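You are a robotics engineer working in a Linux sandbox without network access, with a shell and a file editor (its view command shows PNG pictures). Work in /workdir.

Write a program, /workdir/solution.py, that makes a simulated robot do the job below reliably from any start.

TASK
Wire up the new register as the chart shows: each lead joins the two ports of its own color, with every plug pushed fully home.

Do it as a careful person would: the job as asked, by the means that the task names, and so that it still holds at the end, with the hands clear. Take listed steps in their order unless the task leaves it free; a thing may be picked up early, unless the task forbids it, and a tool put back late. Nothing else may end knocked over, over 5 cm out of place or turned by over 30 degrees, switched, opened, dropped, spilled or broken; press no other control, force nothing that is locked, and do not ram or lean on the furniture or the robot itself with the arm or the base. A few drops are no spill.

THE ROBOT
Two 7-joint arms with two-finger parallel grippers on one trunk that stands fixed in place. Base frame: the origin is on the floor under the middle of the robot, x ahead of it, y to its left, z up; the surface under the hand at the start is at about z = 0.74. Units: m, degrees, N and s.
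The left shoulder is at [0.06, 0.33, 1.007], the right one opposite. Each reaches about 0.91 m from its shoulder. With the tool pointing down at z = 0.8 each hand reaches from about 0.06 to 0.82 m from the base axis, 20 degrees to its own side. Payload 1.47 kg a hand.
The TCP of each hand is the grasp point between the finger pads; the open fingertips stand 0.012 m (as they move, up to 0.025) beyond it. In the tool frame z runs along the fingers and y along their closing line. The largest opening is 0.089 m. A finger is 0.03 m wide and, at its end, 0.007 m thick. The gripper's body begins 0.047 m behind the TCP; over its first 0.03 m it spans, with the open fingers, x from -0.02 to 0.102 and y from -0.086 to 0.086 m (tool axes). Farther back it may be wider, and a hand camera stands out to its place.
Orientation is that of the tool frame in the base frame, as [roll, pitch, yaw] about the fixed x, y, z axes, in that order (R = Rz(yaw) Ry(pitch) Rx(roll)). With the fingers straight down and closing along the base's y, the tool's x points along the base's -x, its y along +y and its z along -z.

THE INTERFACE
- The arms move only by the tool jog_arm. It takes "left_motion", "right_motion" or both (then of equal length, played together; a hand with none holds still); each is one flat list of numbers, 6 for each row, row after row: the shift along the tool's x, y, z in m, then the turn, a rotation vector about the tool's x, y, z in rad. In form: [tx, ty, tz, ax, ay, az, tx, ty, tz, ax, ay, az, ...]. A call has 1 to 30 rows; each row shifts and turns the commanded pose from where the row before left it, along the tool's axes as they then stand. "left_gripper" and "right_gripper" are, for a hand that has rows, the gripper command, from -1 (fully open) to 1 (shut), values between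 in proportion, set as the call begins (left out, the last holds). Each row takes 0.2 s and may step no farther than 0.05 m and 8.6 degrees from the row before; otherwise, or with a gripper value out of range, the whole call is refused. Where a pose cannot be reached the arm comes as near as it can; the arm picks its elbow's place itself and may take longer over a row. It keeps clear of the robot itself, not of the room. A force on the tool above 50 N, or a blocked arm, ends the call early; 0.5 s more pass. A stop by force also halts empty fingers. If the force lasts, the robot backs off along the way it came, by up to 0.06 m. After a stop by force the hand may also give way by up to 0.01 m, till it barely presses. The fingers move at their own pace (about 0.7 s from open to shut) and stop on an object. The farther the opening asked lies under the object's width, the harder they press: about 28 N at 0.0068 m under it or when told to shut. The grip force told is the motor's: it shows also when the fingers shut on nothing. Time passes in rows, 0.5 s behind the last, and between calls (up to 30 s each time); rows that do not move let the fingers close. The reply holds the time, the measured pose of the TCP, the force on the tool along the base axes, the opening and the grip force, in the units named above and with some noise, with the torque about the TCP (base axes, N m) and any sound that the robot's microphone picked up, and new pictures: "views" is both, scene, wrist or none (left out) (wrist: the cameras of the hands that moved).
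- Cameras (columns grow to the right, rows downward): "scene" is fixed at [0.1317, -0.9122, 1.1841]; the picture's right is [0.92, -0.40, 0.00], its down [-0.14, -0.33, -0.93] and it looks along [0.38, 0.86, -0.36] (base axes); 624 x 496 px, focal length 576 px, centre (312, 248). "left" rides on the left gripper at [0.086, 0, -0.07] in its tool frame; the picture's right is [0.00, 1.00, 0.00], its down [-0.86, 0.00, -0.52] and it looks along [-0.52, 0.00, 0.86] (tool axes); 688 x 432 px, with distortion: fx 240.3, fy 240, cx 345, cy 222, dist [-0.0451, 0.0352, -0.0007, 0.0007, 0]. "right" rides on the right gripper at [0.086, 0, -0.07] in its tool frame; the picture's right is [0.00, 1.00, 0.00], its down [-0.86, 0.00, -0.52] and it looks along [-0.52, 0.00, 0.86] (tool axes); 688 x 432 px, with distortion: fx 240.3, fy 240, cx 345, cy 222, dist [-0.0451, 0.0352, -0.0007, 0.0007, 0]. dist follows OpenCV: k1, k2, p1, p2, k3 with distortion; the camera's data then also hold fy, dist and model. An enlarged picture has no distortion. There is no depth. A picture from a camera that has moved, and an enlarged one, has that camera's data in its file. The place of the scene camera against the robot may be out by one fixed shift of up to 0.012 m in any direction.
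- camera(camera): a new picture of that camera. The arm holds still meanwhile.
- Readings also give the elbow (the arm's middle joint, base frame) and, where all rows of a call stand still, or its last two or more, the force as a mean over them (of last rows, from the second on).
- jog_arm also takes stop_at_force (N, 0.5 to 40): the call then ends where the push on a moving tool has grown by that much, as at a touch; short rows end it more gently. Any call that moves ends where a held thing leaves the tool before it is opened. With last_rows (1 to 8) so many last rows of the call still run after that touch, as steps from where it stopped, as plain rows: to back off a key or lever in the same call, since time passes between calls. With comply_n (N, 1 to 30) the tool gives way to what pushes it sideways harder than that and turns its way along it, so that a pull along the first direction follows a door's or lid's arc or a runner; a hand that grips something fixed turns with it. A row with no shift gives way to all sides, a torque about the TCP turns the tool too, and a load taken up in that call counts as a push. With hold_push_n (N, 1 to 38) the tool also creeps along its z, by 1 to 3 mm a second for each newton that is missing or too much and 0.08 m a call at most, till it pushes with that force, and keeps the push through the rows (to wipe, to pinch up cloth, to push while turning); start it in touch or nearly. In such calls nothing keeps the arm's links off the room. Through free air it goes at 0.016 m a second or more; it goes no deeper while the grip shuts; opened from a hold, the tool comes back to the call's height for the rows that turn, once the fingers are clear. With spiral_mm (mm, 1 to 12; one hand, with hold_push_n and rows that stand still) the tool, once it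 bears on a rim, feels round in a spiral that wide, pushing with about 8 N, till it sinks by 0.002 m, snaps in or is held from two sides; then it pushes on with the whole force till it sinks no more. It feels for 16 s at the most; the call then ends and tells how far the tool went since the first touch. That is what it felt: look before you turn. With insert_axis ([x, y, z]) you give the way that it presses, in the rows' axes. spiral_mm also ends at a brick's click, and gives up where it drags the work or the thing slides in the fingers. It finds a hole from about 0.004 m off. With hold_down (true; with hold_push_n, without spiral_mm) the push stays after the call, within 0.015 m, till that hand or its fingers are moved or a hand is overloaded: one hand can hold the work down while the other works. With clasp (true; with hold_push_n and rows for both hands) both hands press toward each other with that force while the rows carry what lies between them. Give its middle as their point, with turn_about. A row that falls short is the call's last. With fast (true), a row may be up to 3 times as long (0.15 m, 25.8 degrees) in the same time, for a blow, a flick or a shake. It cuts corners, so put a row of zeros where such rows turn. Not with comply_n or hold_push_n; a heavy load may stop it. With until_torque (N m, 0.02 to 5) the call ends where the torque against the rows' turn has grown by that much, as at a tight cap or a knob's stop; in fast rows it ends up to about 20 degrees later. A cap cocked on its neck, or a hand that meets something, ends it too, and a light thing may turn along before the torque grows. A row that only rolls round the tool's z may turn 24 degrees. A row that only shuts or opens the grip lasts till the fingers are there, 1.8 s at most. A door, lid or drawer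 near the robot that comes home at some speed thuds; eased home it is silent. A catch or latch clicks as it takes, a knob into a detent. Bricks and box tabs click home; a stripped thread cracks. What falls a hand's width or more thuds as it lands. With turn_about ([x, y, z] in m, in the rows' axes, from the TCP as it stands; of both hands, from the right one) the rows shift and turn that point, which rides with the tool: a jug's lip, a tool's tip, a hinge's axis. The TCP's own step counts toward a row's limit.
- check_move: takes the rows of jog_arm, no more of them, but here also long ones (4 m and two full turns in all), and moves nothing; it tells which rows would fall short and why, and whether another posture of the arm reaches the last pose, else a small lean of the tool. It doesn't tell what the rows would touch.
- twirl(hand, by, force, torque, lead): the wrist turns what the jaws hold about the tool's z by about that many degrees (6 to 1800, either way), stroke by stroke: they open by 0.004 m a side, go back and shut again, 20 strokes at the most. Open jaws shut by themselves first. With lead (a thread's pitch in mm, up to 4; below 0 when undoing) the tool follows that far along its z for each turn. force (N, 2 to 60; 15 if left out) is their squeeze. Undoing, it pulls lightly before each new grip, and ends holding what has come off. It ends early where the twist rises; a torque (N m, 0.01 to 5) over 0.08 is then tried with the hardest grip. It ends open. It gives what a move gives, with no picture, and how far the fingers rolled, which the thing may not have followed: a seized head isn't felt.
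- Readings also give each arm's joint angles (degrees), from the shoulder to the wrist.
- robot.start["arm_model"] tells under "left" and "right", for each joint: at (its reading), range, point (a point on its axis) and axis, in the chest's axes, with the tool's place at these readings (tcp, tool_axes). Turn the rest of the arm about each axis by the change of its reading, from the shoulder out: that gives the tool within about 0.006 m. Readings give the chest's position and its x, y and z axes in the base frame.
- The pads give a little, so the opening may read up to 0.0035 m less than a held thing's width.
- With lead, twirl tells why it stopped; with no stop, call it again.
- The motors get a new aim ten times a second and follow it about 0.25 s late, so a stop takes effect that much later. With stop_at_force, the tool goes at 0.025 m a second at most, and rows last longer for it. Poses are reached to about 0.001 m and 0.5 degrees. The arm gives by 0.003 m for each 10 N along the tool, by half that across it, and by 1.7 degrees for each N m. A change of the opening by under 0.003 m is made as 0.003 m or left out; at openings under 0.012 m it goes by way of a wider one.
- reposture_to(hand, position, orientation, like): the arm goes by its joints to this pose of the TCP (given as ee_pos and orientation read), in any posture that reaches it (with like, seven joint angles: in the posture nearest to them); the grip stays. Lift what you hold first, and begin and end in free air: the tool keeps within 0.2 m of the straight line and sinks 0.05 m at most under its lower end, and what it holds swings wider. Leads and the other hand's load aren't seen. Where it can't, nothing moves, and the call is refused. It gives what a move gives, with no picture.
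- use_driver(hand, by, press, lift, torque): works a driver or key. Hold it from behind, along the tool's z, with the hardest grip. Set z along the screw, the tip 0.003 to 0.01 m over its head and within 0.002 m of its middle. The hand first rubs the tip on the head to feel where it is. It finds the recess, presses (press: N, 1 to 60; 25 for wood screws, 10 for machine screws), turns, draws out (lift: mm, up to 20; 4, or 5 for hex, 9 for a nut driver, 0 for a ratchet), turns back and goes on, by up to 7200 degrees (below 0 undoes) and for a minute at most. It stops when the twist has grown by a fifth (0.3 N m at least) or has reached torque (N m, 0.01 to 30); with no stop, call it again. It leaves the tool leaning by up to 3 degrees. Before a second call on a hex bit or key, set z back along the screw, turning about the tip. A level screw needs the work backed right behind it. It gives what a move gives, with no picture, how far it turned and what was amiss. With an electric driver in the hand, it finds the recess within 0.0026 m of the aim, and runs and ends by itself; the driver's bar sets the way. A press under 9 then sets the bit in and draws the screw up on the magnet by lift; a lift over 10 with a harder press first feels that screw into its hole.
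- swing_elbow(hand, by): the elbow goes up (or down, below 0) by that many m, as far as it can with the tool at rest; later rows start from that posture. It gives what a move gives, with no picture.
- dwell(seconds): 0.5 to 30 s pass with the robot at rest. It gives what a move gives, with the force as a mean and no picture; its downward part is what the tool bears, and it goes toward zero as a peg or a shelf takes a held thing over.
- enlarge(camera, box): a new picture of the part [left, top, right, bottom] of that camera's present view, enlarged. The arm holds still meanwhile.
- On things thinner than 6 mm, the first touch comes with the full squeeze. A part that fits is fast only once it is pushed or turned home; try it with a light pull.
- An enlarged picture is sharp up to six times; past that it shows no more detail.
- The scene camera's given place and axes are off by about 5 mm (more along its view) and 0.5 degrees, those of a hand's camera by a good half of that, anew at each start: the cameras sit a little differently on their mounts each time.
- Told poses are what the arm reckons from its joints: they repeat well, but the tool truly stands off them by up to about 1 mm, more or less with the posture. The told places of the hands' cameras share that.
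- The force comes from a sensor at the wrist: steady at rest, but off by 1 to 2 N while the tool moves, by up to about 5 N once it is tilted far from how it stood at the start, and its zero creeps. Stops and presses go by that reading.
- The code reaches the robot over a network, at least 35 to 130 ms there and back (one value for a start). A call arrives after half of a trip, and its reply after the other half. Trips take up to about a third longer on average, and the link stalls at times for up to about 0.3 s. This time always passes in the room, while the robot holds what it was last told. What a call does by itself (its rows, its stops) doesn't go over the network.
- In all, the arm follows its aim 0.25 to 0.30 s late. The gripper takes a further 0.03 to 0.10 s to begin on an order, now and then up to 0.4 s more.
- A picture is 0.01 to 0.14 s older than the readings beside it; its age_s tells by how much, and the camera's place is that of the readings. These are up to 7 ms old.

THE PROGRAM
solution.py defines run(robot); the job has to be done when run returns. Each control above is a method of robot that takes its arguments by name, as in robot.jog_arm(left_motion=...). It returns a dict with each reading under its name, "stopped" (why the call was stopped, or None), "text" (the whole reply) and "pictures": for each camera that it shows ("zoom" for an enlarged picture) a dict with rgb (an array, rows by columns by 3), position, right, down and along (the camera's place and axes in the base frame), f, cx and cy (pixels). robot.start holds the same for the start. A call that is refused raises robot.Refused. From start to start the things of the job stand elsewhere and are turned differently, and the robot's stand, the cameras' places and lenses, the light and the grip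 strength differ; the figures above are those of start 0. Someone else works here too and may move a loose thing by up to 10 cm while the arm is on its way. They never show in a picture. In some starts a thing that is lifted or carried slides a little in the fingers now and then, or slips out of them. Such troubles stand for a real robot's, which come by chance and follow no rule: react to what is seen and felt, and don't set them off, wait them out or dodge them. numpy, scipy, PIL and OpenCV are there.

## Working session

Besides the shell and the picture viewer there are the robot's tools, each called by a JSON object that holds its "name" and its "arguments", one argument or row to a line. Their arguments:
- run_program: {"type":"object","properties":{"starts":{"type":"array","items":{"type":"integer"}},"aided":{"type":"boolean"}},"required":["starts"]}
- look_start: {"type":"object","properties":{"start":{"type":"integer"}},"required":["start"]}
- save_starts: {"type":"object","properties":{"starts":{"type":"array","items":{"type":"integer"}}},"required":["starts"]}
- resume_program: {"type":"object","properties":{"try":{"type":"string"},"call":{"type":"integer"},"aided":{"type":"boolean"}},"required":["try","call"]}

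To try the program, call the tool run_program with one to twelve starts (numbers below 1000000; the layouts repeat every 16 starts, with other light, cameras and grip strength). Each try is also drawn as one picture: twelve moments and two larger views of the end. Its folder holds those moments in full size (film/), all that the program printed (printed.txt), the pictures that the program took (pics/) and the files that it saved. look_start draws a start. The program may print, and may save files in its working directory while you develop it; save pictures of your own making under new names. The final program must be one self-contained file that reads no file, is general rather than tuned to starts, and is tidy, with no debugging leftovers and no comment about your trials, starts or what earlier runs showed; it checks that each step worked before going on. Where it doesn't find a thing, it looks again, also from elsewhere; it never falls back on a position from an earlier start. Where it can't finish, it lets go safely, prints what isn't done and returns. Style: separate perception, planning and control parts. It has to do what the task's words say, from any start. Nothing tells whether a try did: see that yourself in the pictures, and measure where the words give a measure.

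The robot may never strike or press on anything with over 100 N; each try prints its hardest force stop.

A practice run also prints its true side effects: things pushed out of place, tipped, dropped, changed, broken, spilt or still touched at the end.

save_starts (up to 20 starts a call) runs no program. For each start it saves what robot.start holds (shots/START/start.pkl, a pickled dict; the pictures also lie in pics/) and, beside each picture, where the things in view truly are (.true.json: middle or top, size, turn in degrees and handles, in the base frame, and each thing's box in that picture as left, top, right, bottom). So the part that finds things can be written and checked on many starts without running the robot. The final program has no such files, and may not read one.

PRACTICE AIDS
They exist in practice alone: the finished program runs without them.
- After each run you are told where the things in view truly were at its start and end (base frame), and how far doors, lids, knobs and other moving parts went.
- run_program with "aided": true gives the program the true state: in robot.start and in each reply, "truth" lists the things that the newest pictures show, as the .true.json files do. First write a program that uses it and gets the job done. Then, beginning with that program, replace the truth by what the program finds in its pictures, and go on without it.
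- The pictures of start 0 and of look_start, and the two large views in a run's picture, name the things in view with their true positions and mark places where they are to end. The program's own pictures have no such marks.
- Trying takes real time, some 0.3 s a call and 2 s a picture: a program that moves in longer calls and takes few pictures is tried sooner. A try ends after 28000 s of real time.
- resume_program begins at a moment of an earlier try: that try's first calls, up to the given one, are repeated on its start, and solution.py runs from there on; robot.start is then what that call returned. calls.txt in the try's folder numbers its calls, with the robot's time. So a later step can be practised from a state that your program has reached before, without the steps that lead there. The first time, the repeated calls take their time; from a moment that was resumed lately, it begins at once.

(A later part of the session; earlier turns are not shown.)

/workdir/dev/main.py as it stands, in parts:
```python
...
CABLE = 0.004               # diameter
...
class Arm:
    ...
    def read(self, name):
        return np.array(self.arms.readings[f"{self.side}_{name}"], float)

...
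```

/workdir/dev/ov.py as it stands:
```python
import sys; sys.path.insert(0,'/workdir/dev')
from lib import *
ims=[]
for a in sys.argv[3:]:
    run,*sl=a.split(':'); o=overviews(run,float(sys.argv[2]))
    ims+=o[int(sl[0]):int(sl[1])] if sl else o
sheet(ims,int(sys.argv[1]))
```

{"name": "run_program", "arguments": {
  "starts": [32,34,36,37,38,39,41,42,43,45,46,47],
  "aided": true
}}

```text
start 32: the program ran to its end; ended at 759 s after 412 calls; force stops 0; side effects: none; picture: runs/029_start32/film.png
truly, at the start (base frame, m): white lead middle [0.402, 0.199, 0.743]; white plug middle [0.426, 0.032, 0.746], turned -166.0 degrees; white plug middle [0.451, 0.094, 0.746], turned -166.0 degrees; blue lead middle [0.531, -0.299, 0.743]; blue plug middle [0.492, -0.135, 0.745], turned 8.0 degrees; blue plug middle [0.537, -0.184, 0.745], turned 8.0 degrees; red lead middle [0.327, 0.037, 0.743]; red plug middle [0.344, -0.131, 0.745], turned -168.0 degrees; red plug middle [0.371, -0.07, 0.745], turned -168.0 degrees; green lead middle [0.405, -0.393, 0.743]; green plug middle [0.425, -0.226, 0.745], turned -13.0 degrees; green plug middle [0.45, -0.287, 0.745], turned -13.0 degrees; orange lead middle [0.493, 0.157, 0.743]; orange plug middle [0.526, -0.011, 0.747], turned -163.0 degrees; orange plug middle [0.548, 0.052, 0.747], turned -163.0 degrees; yellow lead middle [0.351, -0.403, 0.744]
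truly, at the end (base frame, m): white lead middle [0.472, 0.174, 0.756]; white plug middle [0.584, 0.01, 0.776], turned -90.0 degrees; white plug middle [0.584, 0.325, 0.776], turned -90.0 degrees; blue lead middle [0.417, 0.119, 0.749]; blue plug middle [0.583, 0.235, 0.776], turned -90.0 degrees; blue plug middle [0.48, -0.05, 0.745], turned -133.0 degrees; red lead middle [0.455, 0.042, 0.755]; red plug middle [0.583, -0.078, 0.776], turned -90.0 degrees; red plug middle [0.583, 0.118, 0.776], turned -90.0 degrees; green lead middle [0.51, -0.281, 0.755]; green plug middle [0.583, -0.122, 0.776], turned -89.0 degrees; green plug middle [0.583, -0.305, 0.776], turned -90.0 degrees; orange lead middle [0.493, 0.157, 0.743]; orange plug middle [0.526, -0.011, 0.747], turned -163.0 degrees; orange plug middle [0.548, 0.052, 0.747], turned -163.0 degrees; yellow lead middle [0.434, -0.401, 0.757]
yellow lead: it is no longer where it lay; looking again.
yellow lead: it is no longer where it lay; looking again.
yellow lead: it is no longer where it lay; looking again.
yellow lead: it is no longer where it lay; looking again.
yellow lead: it is no longer where it lay; looking again.
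yellow lead: it is no longer where it lay; looking again.
yellow lead: it is no longer where it lay; looking again.
yellow lead: it is no longer where it lay; looking again.
yellow lead: it is no longer where it lay; looking again.
yellow lead: it is no longer where it lay; looking again.
yellow lead: it is no longer where it lay; looking again.
yellow lead: it is no longer where it lay; looking again.
yellow lead: it is no longer where it lay; looking again.
yellow lead: it is no longer where it lay; looking again.
yellow lead: it is no longer where it lay; looking again.
blue lead: a finger came down on something; looking again.
Not done: the blue, orange, yellow lead(s).
clock 759.1 calls 412

start 34: the program ran to its end; ended at 1188 s after 713 calls; force stops 0; side effects: white till lead is still touched; picture: runs/029_start34/film.png
truly, at the start (base frame, m): white lead middle [0.498, 0.234, 0.743]; white plug middle [0.467, 0.062, 0.746], turned 175.0 degrees; white plug middle [0.509, 0.128, 0.746], turned 172.0 degrees; blue lead middle [0.547, -0.282, 0.743]; blue plug middle [0.545, -0.114, 0.745], turned -5.0 degrees; blue plug middle [0.579, -0.171, 0.745], turned -5.0 degrees; red lead middle [0.367, 0.131, 0.743]; red plug middle [0.387, -0.036, 0.745], turned -167.0 degrees; red plug middle [0.413, 0.025, 0.745], turned -167.0 degrees; green lead middle [0.455, -0.309, 0.743]; green plug middle [0.465, -0.14, 0.745], turned -9.0 degrees; green plug middle [0.495, -0.2, 0.745], turned -9.0 degrees; orange lead middle [0.549, 0.201, 0.744]; orange plug middle [0.537, 0.032, 0.747], turned -179.0 degrees; orange plug middle [0.575, 0.084, 0.747], turned -178.0 degrees; yellow lead middle [0.37, -0.316, 0.743]
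truly, at the end (base frame, m): white lead middle [0.53, 0.197, 0.765]; white plug middle [0.633, 0.06, 0.775], turned -91.0 degrees; white plug middle [0.633, 0.374, 0.776], turned -88.0 degrees; blue lead middle [0.47, 0.188, 0.758]; blue plug middle [0.537, 0.1, 0.749], turned 118.0 degrees; blue plug middle [0.633, 0.285, 0.775], turned -91.0 degrees; red lead middle [0.504, 0.093, 0.753]; red plug middle [0.633, -0.028, 0.776], turned -90.0 degrees; red plug middle [0.633, 0.168, 0.775], turned -90.0 degrees; green lead middle [0.505, -0.188, 0.753]; green plug middle [0.633, -0.072, 0.776], turned -90.0 degrees; green plug middle [0.633, -0.255, 0.776], turned -90.0 degrees; orange lead middle [0.515, -0.23, 0.763]; orange plug middle [0.635, -0.116, 0.776], turned 90.0 degrees; orange plug middle [0.635, -0.365, 0.776], turned -91.0 degrees; yellow lead middle [0.528, -0.301, 0.758]
orange lead: the plug lies on its side; looking again.
blue lead: the plug did not go in; looking again.
blue lead: the plug did not go in; looking again.
blue lead: the fingers did not get a clean hold; looking again.
blue lead: there is no room for the fingers; looking again.
blue lead: it was held back on the way; looking again.
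blue lead: there is no room for the fingers; looking again.
blue lead: a finger came down on something; looking again.
blue lead: there is no room for the fingers; looking again.
blue lead: a finger came down on something; looking again.
blue lead: the plug lies on its side; looking again.
Not done: the blue lead(s).
clock 1187.7 calls 713

start 36: the program ran to its end; ended at 1129 s after 603 calls; force stops 0; side effects: none; picture: runs/029_start36/film.png
truly, at the start (base frame, m): white lead middle [0.348, 0.159, 0.753]; white plug middle [0.43, 0.02, 0.746], turned -85.0 degrees; white plug middle [0.429, 0.075, 0.746], turned 102.0 degrees; blue lead middle [0.458, -0.337, 0.743]; blue plug middle [0.496, -0.173, 0.745], turned -18.0 degrees; blue plug middle [0.515, -0.235, 0.745], turned -20.0 degrees; red lead middle [0.269, 0.195, 0.724]; red plug middle [0.346, 0.033, 0.745], turned -155.0 degrees; red plug middle [0.334, 0.138, 0.746], turned -162.0 degrees; green lead middle [0.401, -0.342, 0.743]; green plug middle [0.372, -0.176, 0.745], turned 5.0 degrees; green plug middle [0.415, -0.226, 0.745], turned 3.0 degrees; orange lead middle [0.48, 0.094, 0.743]; orange plug middle [0.501, -0.076, 0.747], turned -167.0 degrees; orange plug middle [0.527, -0.014, 0.747], turned -167.0 degrees; yellow lead middle [0.282, -0.411, 0.736]
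truly, at the end (base frame, m): white lead middle [0.473, 0.179, 0.759]; white plug middle [0.584, 0.01, 0.776], turned -91.0 degrees; white plug middle [0.584, 0.325, 0.776], turned -61.0 degrees; blue lead middle [0.485, 0.054, 0.764]; blue plug middle [0.582, -0.033, 0.776], turned 88.0 degrees; blue plug middle [0.582, 0.233, 0.776], turned -84.0 degrees; red lead middle [0.455, 0.02, 0.756]; red plug middle [0.583, -0.078, 0.775], turned -90.0 degrees; red plug middle [0.583, 0.118, 0.775], turned -90.0 degrees; green lead middle [0.451, -0.222, 0.754]; green plug middle [0.583, -0.122, 0.776], turned -90.0 degrees; green plug middle [0.583, -0.305, 0.776], turned -90.0 degrees; orange lead middle [0.352, 0.091, 0.744]; orange plug middle [0.366, -0.035, 0.747], turned -139.0 degrees; orange plug middle [0.338, -0.039, 0.75], turned 174.0 degrees; yellow lead middle [0.47, -0.369, 0.756]
yellow lead: there is no room for the fingers; looking again.
yellow lead: there is no room for the fingers; looking again.
yellow lead: a finger came down on something; looking again.
yellow lead: a finger came down on something; looking again.
yellow lead: a finger came down on something; looking again.
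orange lead: it was held back on the way; looking again.
orange lead: it was held back on the way; looking again.
orange lead: a finger came down on something; looking again.
orange lead: it was held back on the way; looking again.
orange lead: a finger came down on something; looking again.
Not done: the orange lead(s).
clock 1129.0 calls 603

start 37: the program ran to its end; ended at 1311 s after 769 calls; force stops 0; side effects: none; picture: runs/029_start37/film.png
truly, at the start (base frame, m): white lead middle [0.455, 0.025, 0.743]; white plug middle [0.441, -0.137, 0.746], turned 171.0 degrees; white plug middle [0.488, -0.09, 0.746], turned 171.0 degrees; blue lead middle [0.519, -0.348, 0.743]; blue plug middle [0.5, -0.18, 0.745], turned 1.0 degrees; blue plug middle [0.54, -0.234, 0.745], turned 1.0 degrees; red lead middle [0.334, 0.128, 0.743]; red plug middle [0.352, -0.04, 0.745], turned -168.0 degrees; red plug middle [0.379, 0.021, 0.745], turned -168.0 degrees; green lead middle [0.425, -0.34, 0.743]; green plug middle [0.39, -0.175, 0.745], turned 6.0 degrees; green plug middle [0.434, -0.224, 0.745], turned 6.0 degrees; orange lead middle [0.553, 0.16, 0.743]; orange plug middle [0.501, 0.005, 0.747], turned 155.0 degrees; orange plug middle [0.559, 0.037, 0.747], turned 155.0 degrees; yellow lead middle [0.373, -0.362, 0.743]
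truly, at the end (base frame, m): white lead middle [0.469, 0.157, 0.757]; white plug middle [0.583, 0.01, 0.776], turned -91.0 degrees; white plug middle [0.583, 0.324, 0.776], turned -88.0 degrees; blue lead middle [0.464, 0.08, 0.758]; blue plug middle [0.583, 0.234, 0.776], turned -89.0 degrees; blue plug middle [0.583, -0.033, 0.775], turned -92.0 degrees; red lead middle [0.454, 0.036, 0.754]; red plug middle [0.583, -0.078, 0.776], turned -90.0 degrees; red plug middle [0.583, 0.117, 0.776], turned -88.0 degrees; green lead middle [0.451, -0.23, 0.755]; green plug middle [0.583, -0.122, 0.776], turned -90.0 degrees; green plug middle [0.583, -0.305, 0.776], turned -90.0 degrees; orange lead middle [0.351, 0.041, 0.754]; orange plug middle [0.427, 0.059, 0.751], turned -126.0 degrees; orange plug middle [0.445, 0.022, 0.75], turned -80.0 degrees; yellow lead middle [0.47, -0.374, 0.76]
blue lead: the plug did not go in; looking again.
orange lead: the plug lies on its side; looking again.
orange lead: the plug lies on its side; looking again.
orange lead: a finger came down on something; looking again.
orange lead: the plug lies on its side; looking again.
Not done: the orange lead(s).
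clock 1310.8 calls 769

start 38: the program ran to its end; ended at 1290 s after 762 calls; force stops 0; side effects: none; picture: runs/029_start38/film.png
truly, at the start (base frame, m): white lead middle [0.48, 0.267, 0.743]; white plug middle [0.531, 0.106, 0.746], turned -156.0 degrees; white plug middle [0.546, 0.171, 0.746], turned -156.0 degrees; blue lead middle [0.628, -0.274, 0.743]; blue plug middle [0.593, -0.112, 0.745], turned 12.0 degrees; blue plug middle [0.643, -0.156, 0.745], turned 12.0 degrees; red lead middle [0.407, 0.231, 0.742]; red plug middle [0.456, 0.069, 0.745], turned -157.0 degrees; red plug middle [0.471, 0.134, 0.745], turned -157.0 degrees; green lead middle [0.459, -0.334, 0.743]; green plug middle [0.518, -0.176, 0.745], turned -26.0 degrees; green plug middle [0.529, -0.242, 0.745], turned -26.0 degrees; orange lead middle [0.611, 0.144, 0.743]; orange plug middle [0.561, -0.019, 0.747], turned 169.0 degrees; orange plug middle [0.61, 0.026, 0.747], turned 169.0 degrees; yellow lead middle [0.406, -0.257, 0.742]
truly, at the end (base frame, m): white lead middle [0.575, 0.23, 0.756]; white plug middle [0.684, 0.06, 0.776], turned -91.0 degrees; white plug middle [0.684, 0.375, 0.776], turned -90.0 degrees; blue lead middle [0.59, 0.154, 0.774]; blue plug middle [0.683, 0.284, 0.776], turned -89.0 degrees; blue plug middle [0.683, 0.016, 0.776], turned 90.0 degrees; red lead middle [0.551, 0.077, 0.754]; red plug middle [0.683, -0.028, 0.776], turned -90.0 degrees; red plug middle [0.683, 0.168, 0.776], turned -90.0 degrees; green lead middle [0.563, -0.194, 0.755]; green plug middle [0.683, -0.073, 0.776], turned -89.0 degrees; green plug middle [0.683, -0.255, 0.776], turned -91.0 degrees; orange lead middle [0.584,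 -0.185, 0.765]; orange plug middle [0.684, -0.115, 0.776], turned -92.0 degrees; orange plug middle [0.685, -0.364, 0.776], turned -92.0 degrees; yellow lead middle [0.572, -0.301, 0.754]
yellow lead: the plug did not go in; looking again.
blue lead: a finger came down on something; looking again.
blue lead: it was held back on the way; looking again.
blue lead: it was held back on the way; looking again.
blue lead: a finger came down on something; looking again.
blue lead: there is no room for the fingers; looking again.
blue lead: it was held back on the way; looking again.
blue lead: there is no room for the fingers; looking again.
blue lead: the fingers did not get a clean hold; looking again.
All leads are plugged in.
clock 1290.2 calls 762

start 39: the program ran to its end; ended at 968 s after 630 calls; force stops 1, the hardest at 50 N; side effects: none; picture: runs/029_start39/film.png
truly, at the start (base frame, m): white lead middle [0.355, 0.015, 0.743]; white plug middle [0.375, -0.151, 0.746], turned -170.0 degrees; white plug middle [0.401, -0.094, 0.746], turned -166.0 degrees; blue lead middle [0.549, -0.261, 0.743]; blue plug middle [0.463, -0.123, 0.745], turned 36.0 degrees; blue plug middle [0.527, -0.144, 0.745], turned 36.0 degrees; red lead middle [0.285, 0.119, 0.736]; red plug middle [0.336, -0.04, 0.745], turned -158.0 degrees; red plug middle [0.352, 0.024, 0.746], turned -155.0 degrees; green lead middle [0.47, -0.387, 0.743]; green plug middle [0.39, -0.239, 0.745], turned 23.0 degrees; green plug middle [0.447, -0.274, 0.745], turned 23.0 degrees; orange lead middle [0.542, 0.1, 0.743]; orange plug middle [0.513, -0.068, 0.747], turned 176.0 degrees; orange plug middle [0.556, -0.017, 0.747], turned 176.0 degrees; yellow lead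 middle [0.365, -0.457, 0.743]
truly, at the end (base frame, m): white lead middle [0.471, 0.126, 0.757]; white plug middle [0.584, -0.04, 0.776], turned -90.0 degrees; white plug middle [0.584, 0.275, 0.776], turned -89.0 degrees; blue lead middle [0.46, 0.048, 0.756]; blue plug middle [0.583, 0.185, 0.776], turned -90.0 degrees; blue plug middle [0.583, -0.084, 0.776], turned -90.0 degrees; red lead middle [0.453, -0.014, 0.755]; red plug middle [0.583, -0.128, 0.776], turned -90.0 degrees; red plug middle [0.583, 0.068, 0.776], turned -90.0 degrees; green lead middle [0.451, -0.279, 0.754]; green plug middle [0.583, -0.172, 0.776], turned -90.0 degrees; green plug middle [0.583, -0.355, 0.776], turned -90.0 degrees; orange lead middle [0.456, -0.332, 0.757]; orange plug middle [0.585, -0.465, 0.776], turned -90.0 degrees; orange plug middle [0.585, -0.216, 0.776], turned -90.0 degrees; yellow lead middle [0.47, -0.422, 0.757]
orange lead: a finger came down on something; looking again.
orange lead: a finger came down on something; looking again.
orange lead: a finger came down on something; looking again.
orange lead: the plug did not go in; looking again.
orange lead: a finger came down on something; looking again.
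All leads are plugged in.
clock 967.2 calls 630

start 41: the program ran to its end; ended at 1147 s after 655 calls; force stops 0; side effects: none; picture: runs/029_start41/film.png
truly, at the start (base frame, m): white lead middle [0.448, 0.19, 0.744]; white plug middle [0.433, 0.023, 0.746], turned -175.0 degrees; white plug middle [0.472, 0.077, 0.747], turned 178.0 degrees; blue lead middle [0.478, -0.266, 0.743]; blue plug middle [0.486, -0.097, 0.745], turned -23.0 degrees; blue plug middle [0.501, -0.162, 0.745], turned -23.0 degrees; red lead middle [0.358, 0.135, 0.743]; red plug middle [0.341, -0.033, 0.745], turned 180.0 degrees; red plug middle [0.38, 0.021, 0.745], turned 180.0 degrees; green lead middle [0.433, -0.304, 0.743]; green plug middle [0.414, -0.136, 0.745], turned 1.0 degrees; green plug middle [0.454, -0.19, 0.745], turned 1.0 degrees; orange lead middle [0.488, 0.155, 0.743]; orange plug middle [0.531, -0.008, 0.747], turned -161.0 degrees; orange plug middle [0.548, 0.051, 0.747], turned -159.0 degrees; yellow lead middle [0.323, -0.327, 0.743]
truly, at the end (base frame, m): white lead middle [0.474, 0.176, 0.752]; white plug middle [0.583, 0.01, 0.776], turned -91.0 degrees; white plug middle [0.584, 0.324, 0.776], turned -89.0 degrees; blue lead middle [0.468, 0.076, 0.754]; blue plug middle [0.583, 0.234, 0.776], turned -88.0 degrees; blue plug middle [0.583, -0.034, 0.776], turned -89.0 degrees; red lead middle [0.474, 0.078, 0.761]; red plug middle [0.583, -0.077, 0.775], turned -94.0 degrees; red plug middle [0.582, 0.116, 0.776], turned -86.0 degrees; green lead middle [0.453, -0.232, 0.753]; green plug middle [0.583, -0.122, 0.776], turned -90.0 degrees; green plug middle [0.583, -0.305, 0.775], turned -90.0 degrees; orange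 lead middle [0.46, -0.286, 0.758]; orange plug middle [0.585, -0.415, 0.776], turned -91.0 degrees; orange plug middle [0.585, -0.166, 0.776], turned -90.0 degrees; yellow lead middle [0.47, -0.373, 0.757]
orange lead: there is no room for the fingers; looking again.
orange lead: it was held back on the way; looking again.
orange lead: a finger came down on something; looking again.
orange lead: it was held back on the way; looking again.
orange lead: it was held back on the way; looking again.
orange lead: a finger came down on something; looking again.
orange lead: it is no longer where it lay; looking again.
All leads are plugged in.
clock 1147.2 calls 655

start 42: the program ran to its end; ended at 1119 s after 621 calls; force stops 0; side effects: none; picture: runs/029_start42/film.png
truly, at the start (base frame, m): white lead middle [0.411, 0.015, 0.745]; white plug middle [0.473, -0.134, 0.746], turned -161.0 degrees; white plug middle [0.478, -0.085, 0.746], turned -152.0 degrees; blue lead middle [0.568, -0.502, 0.743]; blue plug middle [0.557, -0.334, 0.745], turned -2.0 degrees; blue plug middle [0.594, -0.389, 0.745], turned -2.0 degrees; red lead middle [0.379, -0.012, 0.744]; red plug middle [0.368, -0.181, 0.745], turned -178.0 degrees; red plug middle [0.404, -0.125, 0.745], turned -176.0 degrees; green lead middle [0.475, -0.419, 0.743]; green plug middle [0.465, -0.251, 0.745], turned 2.0 degrees; green plug middle [0.498, -0.305, 0.745], turned -7.0 degrees; orange lead middle [0.574, 0.108, 0.743]; orange plug middle [0.576, -0.063, 0.747], turned -173.0 degrees; orange plug middle [0.608, -0.004, 0.747], turned -173.0 degrees; yellow lead middle [0.375, -0.435, 0.743]
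truly, at the end (base frame, m): white lead middle [0.529, 0.072, 0.762]; white plug middle [0.633, -0.089, 0.776], turned -92.0 degrees; white plug middle [0.633, 0.224, 0.776], turned -88.0 degrees; blue lead middle [0.446, -0.305, 0.75]; blue plug middle [0.521, -0.365, 0.745], turned -139.0 degrees; blue plug middle [0.414, -0.161, 0.751], turned -4.0 degrees; red lead middle [0.507, -0.078, 0.759]; red plug middle [0.633, -0.178, 0.776], turned -89.0 degrees; red plug middle [0.633, 0.018, 0.776], turned -89.0 degrees; green lead middle [0.501, -0.314, 0.754]; green plug middle [0.633, -0.222, 0.776], turned -90.0 degrees; green plug middle [0.633, -0.404, 0.775], turned -94.0 degrees; orange lead middle [0.507, -0.38, 0.758]; orange plug middle [0.635, -0.515, 0.776], turned -91.0 degrees; orange plug middle [0.635, -0.266, 0.776], turned -90.0 degrees; yellow lead middle [0.523, -0.444, 0.757]
blue lead: there is no room for the fingers; looking again.
blue lead: it was held back on the way; looking again.
blue lead: it was held back on the way; looking again.
blue lead: the plug lies on its side; looking again.
blue lead: the plug lies on its side; looking again.
blue lead: the plug lies on its side; looking again.
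blue lead: the plug lies on its side; looking again.
Not done: the blue lead(s).
clock 1118.8 calls 621

start 43: the program ran to its end; ended at 885 s after 503 calls; force stops 0; side effects: none; picture: runs/029_start43/film.png
truly, at the start (base frame, m): white lead middle [0.375, 0.254, 0.743]; white plug middle [0.372, 0.085, 0.746], turned -175.0 degrees; white plug middle [0.406, 0.142, 0.746], turned -175.0 degrees; blue lead middle [0.479, -0.367, 0.743]; blue plug middle [0.458, -0.201, 0.745], turned 1.0 degrees; blue plug middle [0.498, -0.251, 0.745], turned 1.0 degrees; red lead middle [0.312, 0.075, 0.743]; red plug middle [0.283, -0.091, 0.745], turned 176.0 degrees; red plug middle [0.326, -0.04, 0.745], turned 176.0 degrees; green lead middle [0.455, -0.233, 0.743]; green plug middle [0.436, -0.065, 0.745], turned 1.0 degrees; green plug middle [0.476, -0.119, 0.745], turned 1.0 degrees; orange lead middle [0.468, 0.203, 0.743]; orange plug middle [0.456, 0.033, 0.747], turned -178.0 degrees; orange plug middle [0.493, 0.088, 0.747], turned -178.0 degrees; yellow lead middle [0.313, -0.335, 0.743]
truly, at the end (base frame, m): white lead middle [0.432, 0.198, 0.758]; white plug middle [0.533, 0.059, 0.776], turned -87.0 degrees; white plug middle [0.534, 0.374, 0.776], turned -89.0 degrees; blue lead middle [0.411, 0.131, 0.759]; blue plug middle [0.533, 0.283, 0.776], turned -86.0 degrees; blue plug middle [0.533, 0.016, 0.776], turned -91.0 degrees; red lead middle [0.401, 0.068, 0.755]; red plug middle [0.533, -0.028, 0.776], turned -90.0 degrees; red plug middle [0.533, 0.168, 0.776], turned -89.0 degrees; green lead middle [0.406, -0.179, 0.754]; green plug middle [0.533, -0.072, 0.776], turned -90.0 degrees; green plug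 middle [0.533, -0.255, 0.776], turned -90.0 degrees; orange lead middle [0.407, -0.248, 0.756]; orange plug middle [0.535, -0.116, 0.776], turned 90.0 degrees; orange plug middle [0.535, -0.365, 0.776], turned 90.0 degrees; yellow lead middle [0.42, -0.323, 0.757]
orange lead: a finger came down on something; looking again.
orange lead: there is no room for the fingers; looking again.
All leads are plugged in.
clock 884.5 calls 503

start 45: the program ran to its end; ended at 1055 s after 586 calls; force stops 0; side effects: none; picture: runs/029_start45/film.png
truly, at the start (base frame, m): white lead middle [0.395, 0.21, 0.743]; white plug middle [0.351, 0.047, 0.746], turned 171.0 degrees; white plug middle [0.398, 0.094, 0.746], turned 171.0 degrees; blue lead middle [0.41, -0.247, 0.744]; blue plug middle [0.477, -0.094, 0.746], turned -31.0 degrees; blue plug middle [0.489, -0.159, 0.746], turned -30.0 degrees; red lead middle [0.327, 0.306, 0.743]; red plug middle [0.31, 0.139, 0.745], turned 180.0 degrees; red plug middle [0.349, 0.193, 0.745], turned 180.0 degrees; green lead middle [0.426, -0.174, 0.743]; green plug middle [0.351, -0.024, 0.745], turned 21.0 degrees; green plug middle [0.407, -0.059, 0.745], turned 22.0 degrees; orange lead middle [0.437, 0.188, 0.743]; orange plug middle [0.429, 0.02, 0.747], turned -156.0 degrees; orange plug middle [0.443, 0.085, 0.747], turned -156.0 degrees; yellow lead middle [0.262, -0.241, 0.743]
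truly, at the end (base frame, m): white lead middle [0.421, 0.274, 0.754]; white plug middle [0.533, 0.11, 0.775], turned -90.0 degrees; white plug middle [0.533, 0.425, 0.775], turned -89.0 degrees; blue lead middle [0.328, -0.19, 0.747]; blue plug middle [0.385, -0.074, 0.753], turned -12.0 degrees; blue plug middle [0.219, -0.203, 0.675], turned 109.0 degrees; red lead middle [0.402, 0.131, 0.755]; red plug middle [0.533, 0.021, 0.776], turned -88.0 degrees; red plug middle [0.533, 0.218, 0.776], turned -90.0 degrees; green lead middle [0.411, -0.15, 0.758]; green plug middle [0.533, -0.022, 0.776], turned -90.0 degrees; green plug middle [0.533, -0.204, 0.776], turned -92.0 degrees; orange lead middle [0.413, -0.201, 0.775]; orange plug middle [0.535, -0.066, 0.776], turned 90.0 degrees; yellow lead middle [0.417, -0.256, 0.76]; yellow plug middle [0.535, -0.11, 0.776], turned -89.0 degrees
blue lead: there is no room for the fingers; looking again.
blue lead: the plug lies on its side; looking again.
blue lead: the plug lies on its side; looking again.
blue lead: the plug lies on its side; looking again.
blue lead: the plug lies on its side; looking again.
blue lead: the plug lies on its side; looking again.
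blue lead: it is no longer where it lay; looking again.
Not done: the blue lead(s).
clock 1054.6 calls 586

start 46: the program ran to its end; ended at 862 s after 478 calls; force stops 0; side effects: none; picture: runs/029_start46/film.png
truly, at the start (base frame, m): white lead middle [0.388, 0.17, 0.743]; white plug middle [0.423, 0.005, 0.746], turned -162.0 degrees; white plug middle [0.443, 0.069, 0.746], turned -162.0 degrees; blue lead middle [0.46, -0.339, 0.743]; blue plug middle [0.511, -0.178, 0.745], turned -24.0 degrees; blue plug middle [0.525, -0.243, 0.745], turned -24.0 degrees; red lead middle [0.303, 0.182, 0.742]; red plug middle [0.346, 0.018, 0.745], turned -159.0 degrees; red plug middle [0.363, 0.083, 0.745], turned -159.0 degrees; green lead middle [0.354, -0.29, 0.743]; green plug middle [0.407, -0.132, 0.745], turned -21.0 degrees; green plug middle [0.423, -0.193, 0.745], turned -24.0 degrees; orange lead middle [0.51, 0.091, 0.743]; orange plug middle [0.479, -0.077, 0.747], turned 175.0 degrees; orange plug middle [0.522, -0.026, 0.747], turned 175.0 degrees; yellow lead middle [0.342, -0.374, 0.744]
truly, at the end (base frame, m): white lead middle [0.476, 0.178, 0.753]; white plug middle [0.584, 0.01, 0.776], turned -90.0 degrees; white plug middle [0.584, 0.325, 0.776], turned -89.0 degrees; blue lead middle [0.489, 0.089, 0.768]; blue plug middle [0.583, -0.034, 0.776], turned 90.0 degrees; blue plug middle [0.584, 0.235, 0.776], turned -90.0 degrees; red lead middle [0.451, 0.025, 0.755]; red plug middle [0.583, -0.078, 0.776], turned -90.0 degrees; red plug middle [0.583, 0.118, 0.776], turned -90.0 degrees; green lead middle [0.453, -0.222, 0.755]; green plug middle [0.583, -0.122, 0.776], turned -90.0 degrees; green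 plug middle [0.583, -0.305, 0.776], turned -91.0 degrees; orange lead middle [0.464, -0.286, 0.759]; orange plug middle [0.585, -0.166, 0.776], turned 90.0 degrees; orange plug middle [0.585, -0.415, 0.776], turned -90.0 degrees; yellow lead middle [0.468, -0.367, 0.758]
blue lead: there is no room for the fingers; looking again.
blue lead: the fingers did not get a clean hold; looking again.
All leads are plugged in.
clock 862.2 calls 478

start 47: the program ran to its end; ended at 1057 s after 635 calls; force stops 0; side effects: none; picture: runs/029_start47/film.png
truly, at the start (base frame, m): white lead middle [0.419, 0.14, 0.743]; white plug middle [0.442, -0.027, 0.746], turned -166.0 degrees; white plug middle [0.467, 0.035, 0.746], turned -166.0 degrees; blue lead middle [0.519, -0.421, 0.743]; blue plug middle [0.504, -0.253, 0.745], turned -1.0 degrees; blue plug middle [0.542, -0.308, 0.745], turned -1.0 degrees; red lead middle [0.346, 0.054, 0.743]; red plug middle [0.332, -0.114, 0.745], turned -179.0 degrees; red plug middle [0.37, -0.059, 0.745], turned -179.0 degrees; green lead middle [0.415, -0.338, 0.743]; green plug middle [0.398, -0.17, 0.745], turned -12.0 degrees; green plug middle [0.425, -0.23, 0.745], turned -12.0 degrees; orange lead middle [0.534, 0.018, 0.743]; orange plug middle [0.525, -0.152, 0.747], turned -177.0 degrees; orange plug middle [0.562, -0.096, 0.747], turned -177.0 degrees; yellow lead middle [0.371, -0.399, 0.743]
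truly, at the end (base frame, m): white lead middle [0.469, 0.11, 0.755]; white plug middle [0.582, -0.039, 0.775], turned -93.0 degrees; white plug middle [0.584, 0.274, 0.776], turned -88.0 degrees; blue lead middle [0.461, 0.038, 0.755]; blue plug middle [0.583, 0.184, 0.776], turned -88.0 degrees; blue plug middle [0.583, -0.084, 0.776], turned -90.0 degrees; red lead middle [0.454, -0.014, 0.752]; red plug middle [0.583, -0.128, 0.775], turned -90.0 degrees; red plug middle [0.583, 0.068, 0.776], turned -89.0 degrees; green lead middle [0.457, -0.299, 0.754]; green plug middle [0.583, -0.174, 0.776], turned -86.0 degrees; green plug middle [0.583, -0.355, 0.776], turned -90.0 degrees; orange lead middle [0.457, -0.331, 0.759]; orange plug middle [0.585, -0.465, 0.776], turned -90.0 degrees; orange plug middle [0.585, -0.216, 0.776], turned -90.0 degrees; yellow lead middle [0.469, -0.41, 0.757]
orange lead: there is no room for the fingers; looking again.
blue lead: it was held back on the way; looking again.
orange lead: it was held back on the way; looking again.
orange lead: there is no room for the fingers; looking again.
orange lead: there is no room for the fingers; looking again.
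orange lead: a finger came down on something; looking again.
orange lead: it was held back on the way; looking again.
orange lead: a finger came down on something; looking again.
orange lead: a finger came down on something; looking again.
orange lead: there is no room for the fingers; looking again.
orange lead: a finger came down on something; looking again.
orange lead: it was held back on the way; looking again.
All leads are plugged in.
clock 1056.6 calls 635
```

```bash
cd /workdir; cat > dev/rs.py <<'E'
import sys,re,glob
for r in [g for a in sys.argv[1:] for g in sorted(glob.glob('/workdir/runs/'+a+'*'))]:
    L=open(r+'/log.txt').read().split('choose_job:')[1:]
    out=[]
    for i,b in enumerate(L):
        h=b.split('\n')[0]
        m=re.match(r' (\w+) ([a-z]+)\[.*?(SIDE|HIDDEN)? (body|CABLE).*-> (\w+)',h)
        if not m: out.append('-'); continue
        n=len(re.findall('push_home:',b)); sb=re.search(r'do_job: SETBACK (.*)',b)
        k={'Insertion':'','Tow':'T','PlugMove':'m'}.get(m.group(5),m.group(5)[:2])+('r' if m.group(3)=='SIDE' else '')+('c' if m.group(4)=='CABLE' else '')
        s=sb.group(1) if sb else ''
        s='' if not s else '!'+next((v for kk,v in {'go in':'in','room':'room','side':'side','clean':'hold','held back':'back','slipped':'slip','came down':'down','longer':'gone','over it':'over','askew':'askew'}.items() if kk in s),s)
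        out.append((f'[{i}]' if i%5==0 and i else '')+m.group(2)[0].upper()+k+(str(n) if n>1 else '')+s)
    print(r.split('/')[-1][4:].replace('start',''),' '.join(out))
E
python dev/rs.py 029; python dev/ov.py 5 0.295 029_start34:8:26
```

```text
32 Y W R G G [5]W R Ymc Ymc Y!gone [10]Y!gone Y!gone Y!gone Y!gone Y!gone [15]Y!gone Y!gone Y!gone Y!gone Y!gone [20]Y!gone Y!gone Y!gone Y!gone BT [25]Bmc!down
34 Y R W G Y [5]W R G OT O!side [10]Omr O Bmc BT B2!in [15]B6!in Bmc B!hold Bmc B!room [20]B!back B!room Bmc!down B!room Bmc!down [25]B!side
36 Y W R G G [5]R Ymc!room W Ymc!room Ymc [10]Y!down Ymc!down Y!down Y Bmc [15]BT B OT!back Omc!back OT!down [20]Omc!back Omc Omc Omc OT!down [25]Omc
37 R W Y G W [5]G R Y BT6!in BT [10]Bmc B Omc OT!side Omc [15]Omc Omc OT!side Omc Omc [20]Omc Omc Omc!down Omc OT!side [25]Omc
38 Y W G R W [5]R G Y6!in Y3 OT [10]Omc O Bmc Bmc!down Bmc!back [15]Bmc!back BT!down Bmc Bmc!room Bmc!back [20]Bmc!room Bmc BT!hold BT B
39 Y W G R W [5]R Y G OT Omc!down [10]Omc!down Omc!down O6!in Omc!down O [15]BT B
41 Y W G R W [5]R Y G Omc!room Omc [10]Omc!back OT!down Omc!back BT Bmc [15]B Omc Omc!back Omc OT!down [20]OT!gone Omc OT Omc O
42 Y G R W W [5]Y R G Bmc!room Omc [10]Omc OT Omc Omc O [15]Bmc!back Bmc!back Bmc Bm BT!side [20]BT!side Bmr BT!side Bmr BT!side [25]Bmr
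43 Y W R G W [5]R Y G BT B [10]Omc!down Omc Omc OT Omc!room [15]Omc O
45 Y R W G W [5]R Y G BT!room Bmc [10]BT!side BT!side Bmr BT!side Bmr [15]BT!side Bmr BT!side Bmc Bm [20]Bm Bm BT!gone Bm OT [25]O
46 W R Y G W [5]R Y G OT Omc [10]O Bmc!room Bmc BT B!hold [15]Bmc B
47 R G Y W W [5]R G Y OT!room Bmc!back [10]BT3 B Omc Omc!back Omc!room [15]Omc!room Omc!down Omc!back Omc!down Omc!down [20]Omc!room Omc!down OT Omc!back O
```

View /tmp/a.png

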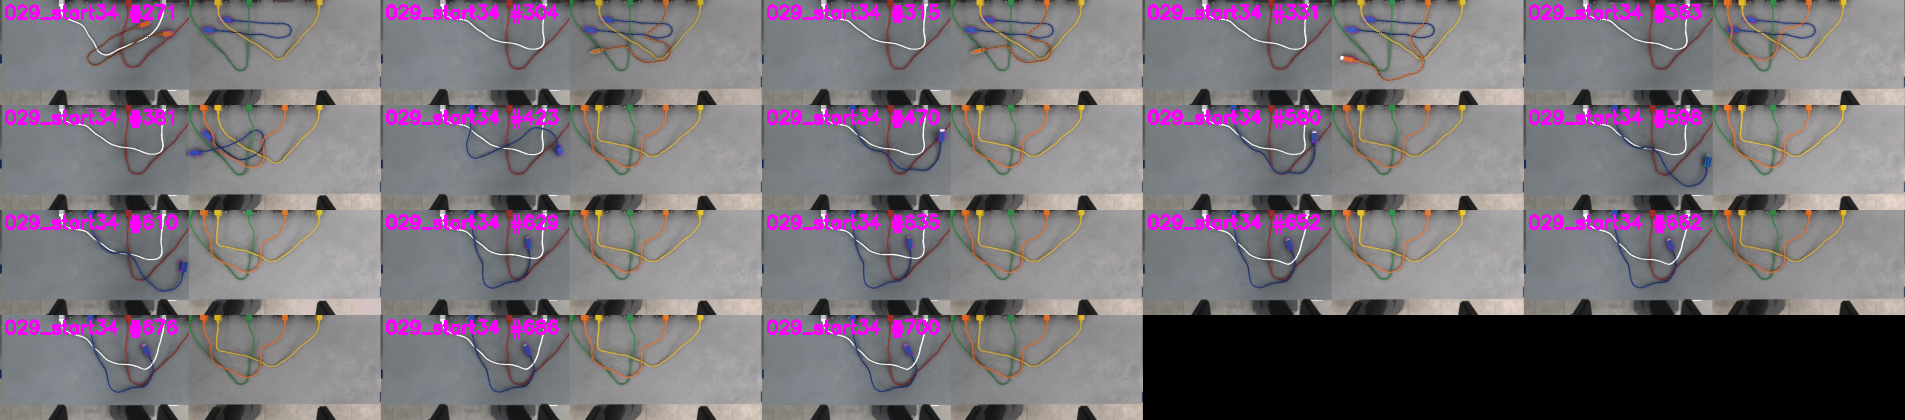

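```bash
cd /workdir; for v in 4 5 6; do echo "== v$v"; awk '/def order_cost/,/^$/' old/src_v$v/40_plan.py | head -12; awk '/def order_cost/,/return/' old/src_v$v/40_plan.py | sed -n 3,12p; done 2>/dev/null | cut -c1-170 | awk '!s[$0]++'; for r in runs/01[459]_* runs/023_*; do echo -n "$(basename $r): "; grep -E "^choose_job|do_job|SETBACK" $r/log.txt | python -c "
import sys,re
o=[]
for l in sys.stdin:
    if l.startswith('choose_job'):
        m=re.search(r'(white|red|green|yellow|blue|orange)',l); o.append((m.group(1)[0].upper() if m else '-')+('m' if re.search(r'PlugMove|Reloc|-> (spot|place|\[)',l) else ''))
    elif l.startswith('do_job: SETBACK'): o[-1]+='!'
print(' '.join(o))"; done
```

```text
== v4
== v5
== v6
    def order_cost(self, plug, port, plugs):
        """What speaks against taking this plug next.

        A lead with one plug in cannot slide off the table, so first plugs go first: those near the edge, and those that
        reach their port without dragging their lead. Second plugs follow from the back to the front.
        """
        course, depth = cable_course(plug, port, self.ports), -self.row.local(plug.pose.p)[0]
        cost = 2 * sum(crowding(other.pose.p, course) for other in plugs if other is not plug)
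        cost += 100 * covered_length(plug) + 0.4 * self.detours[plug.colour]
        if self.is_begun(plug.colour):
            return cost + 3 + 8 * depth
014_start10: 
014_start11: 
014_start12: 
014_start14: 
014_start15: 
014_start4: 
014_start6: 
014_start7: 
014_start8: 
014_start9: 
015_start1: R G Y O! O! G G B B! Y Y O
015_start3: G R B Y Y Y W O B B O O
015_start4: W! Y Y W! O W! O W! W! R B O
015_start7: Y G R O B B! W B B B G G
019_start1: W R Y G B! B Y O
019_start15: W B R Y G O! Om Om
019_start3: G R B Y W Om O O!
019_start4: Y W B R G! G O Om!
023_start1: Y W R G W R Y Bm B O O! O! Om Bm! Om O Bm! Bm B! B! Bm B! Bm Gm!
023_start15: R G Y W W G Y R O! Bm B! B B O! Om! Om! O Om! Om! O
023_start3: Y G R W! W! W! W! W Y R O! W! Om O! O! Om! Om O! Om Om O! Om Om Om
023_start4: Y W G R O W B B! G Y R Bm! B! Bm! O Bm! Bm Bm! Bm! Bm! Bm! Bm Bm B!
```

```bash
cd /workdir; python dev/ov.py 4 0.37 029_start32:0:1 026_start1:0:1 029_start34:0:1 026_start3:0:1 029_start36:0:1 029_start37:0:1 029_start38:0:1 029_start39:0:1 026_start8:0:1 029_start41:0:1 029_start42:0:1 029_start43:0:1 026_start12:0:1 029_start45:0:1 029_start46:0:1 029_start47:0:1
```

```text
(no output)
```

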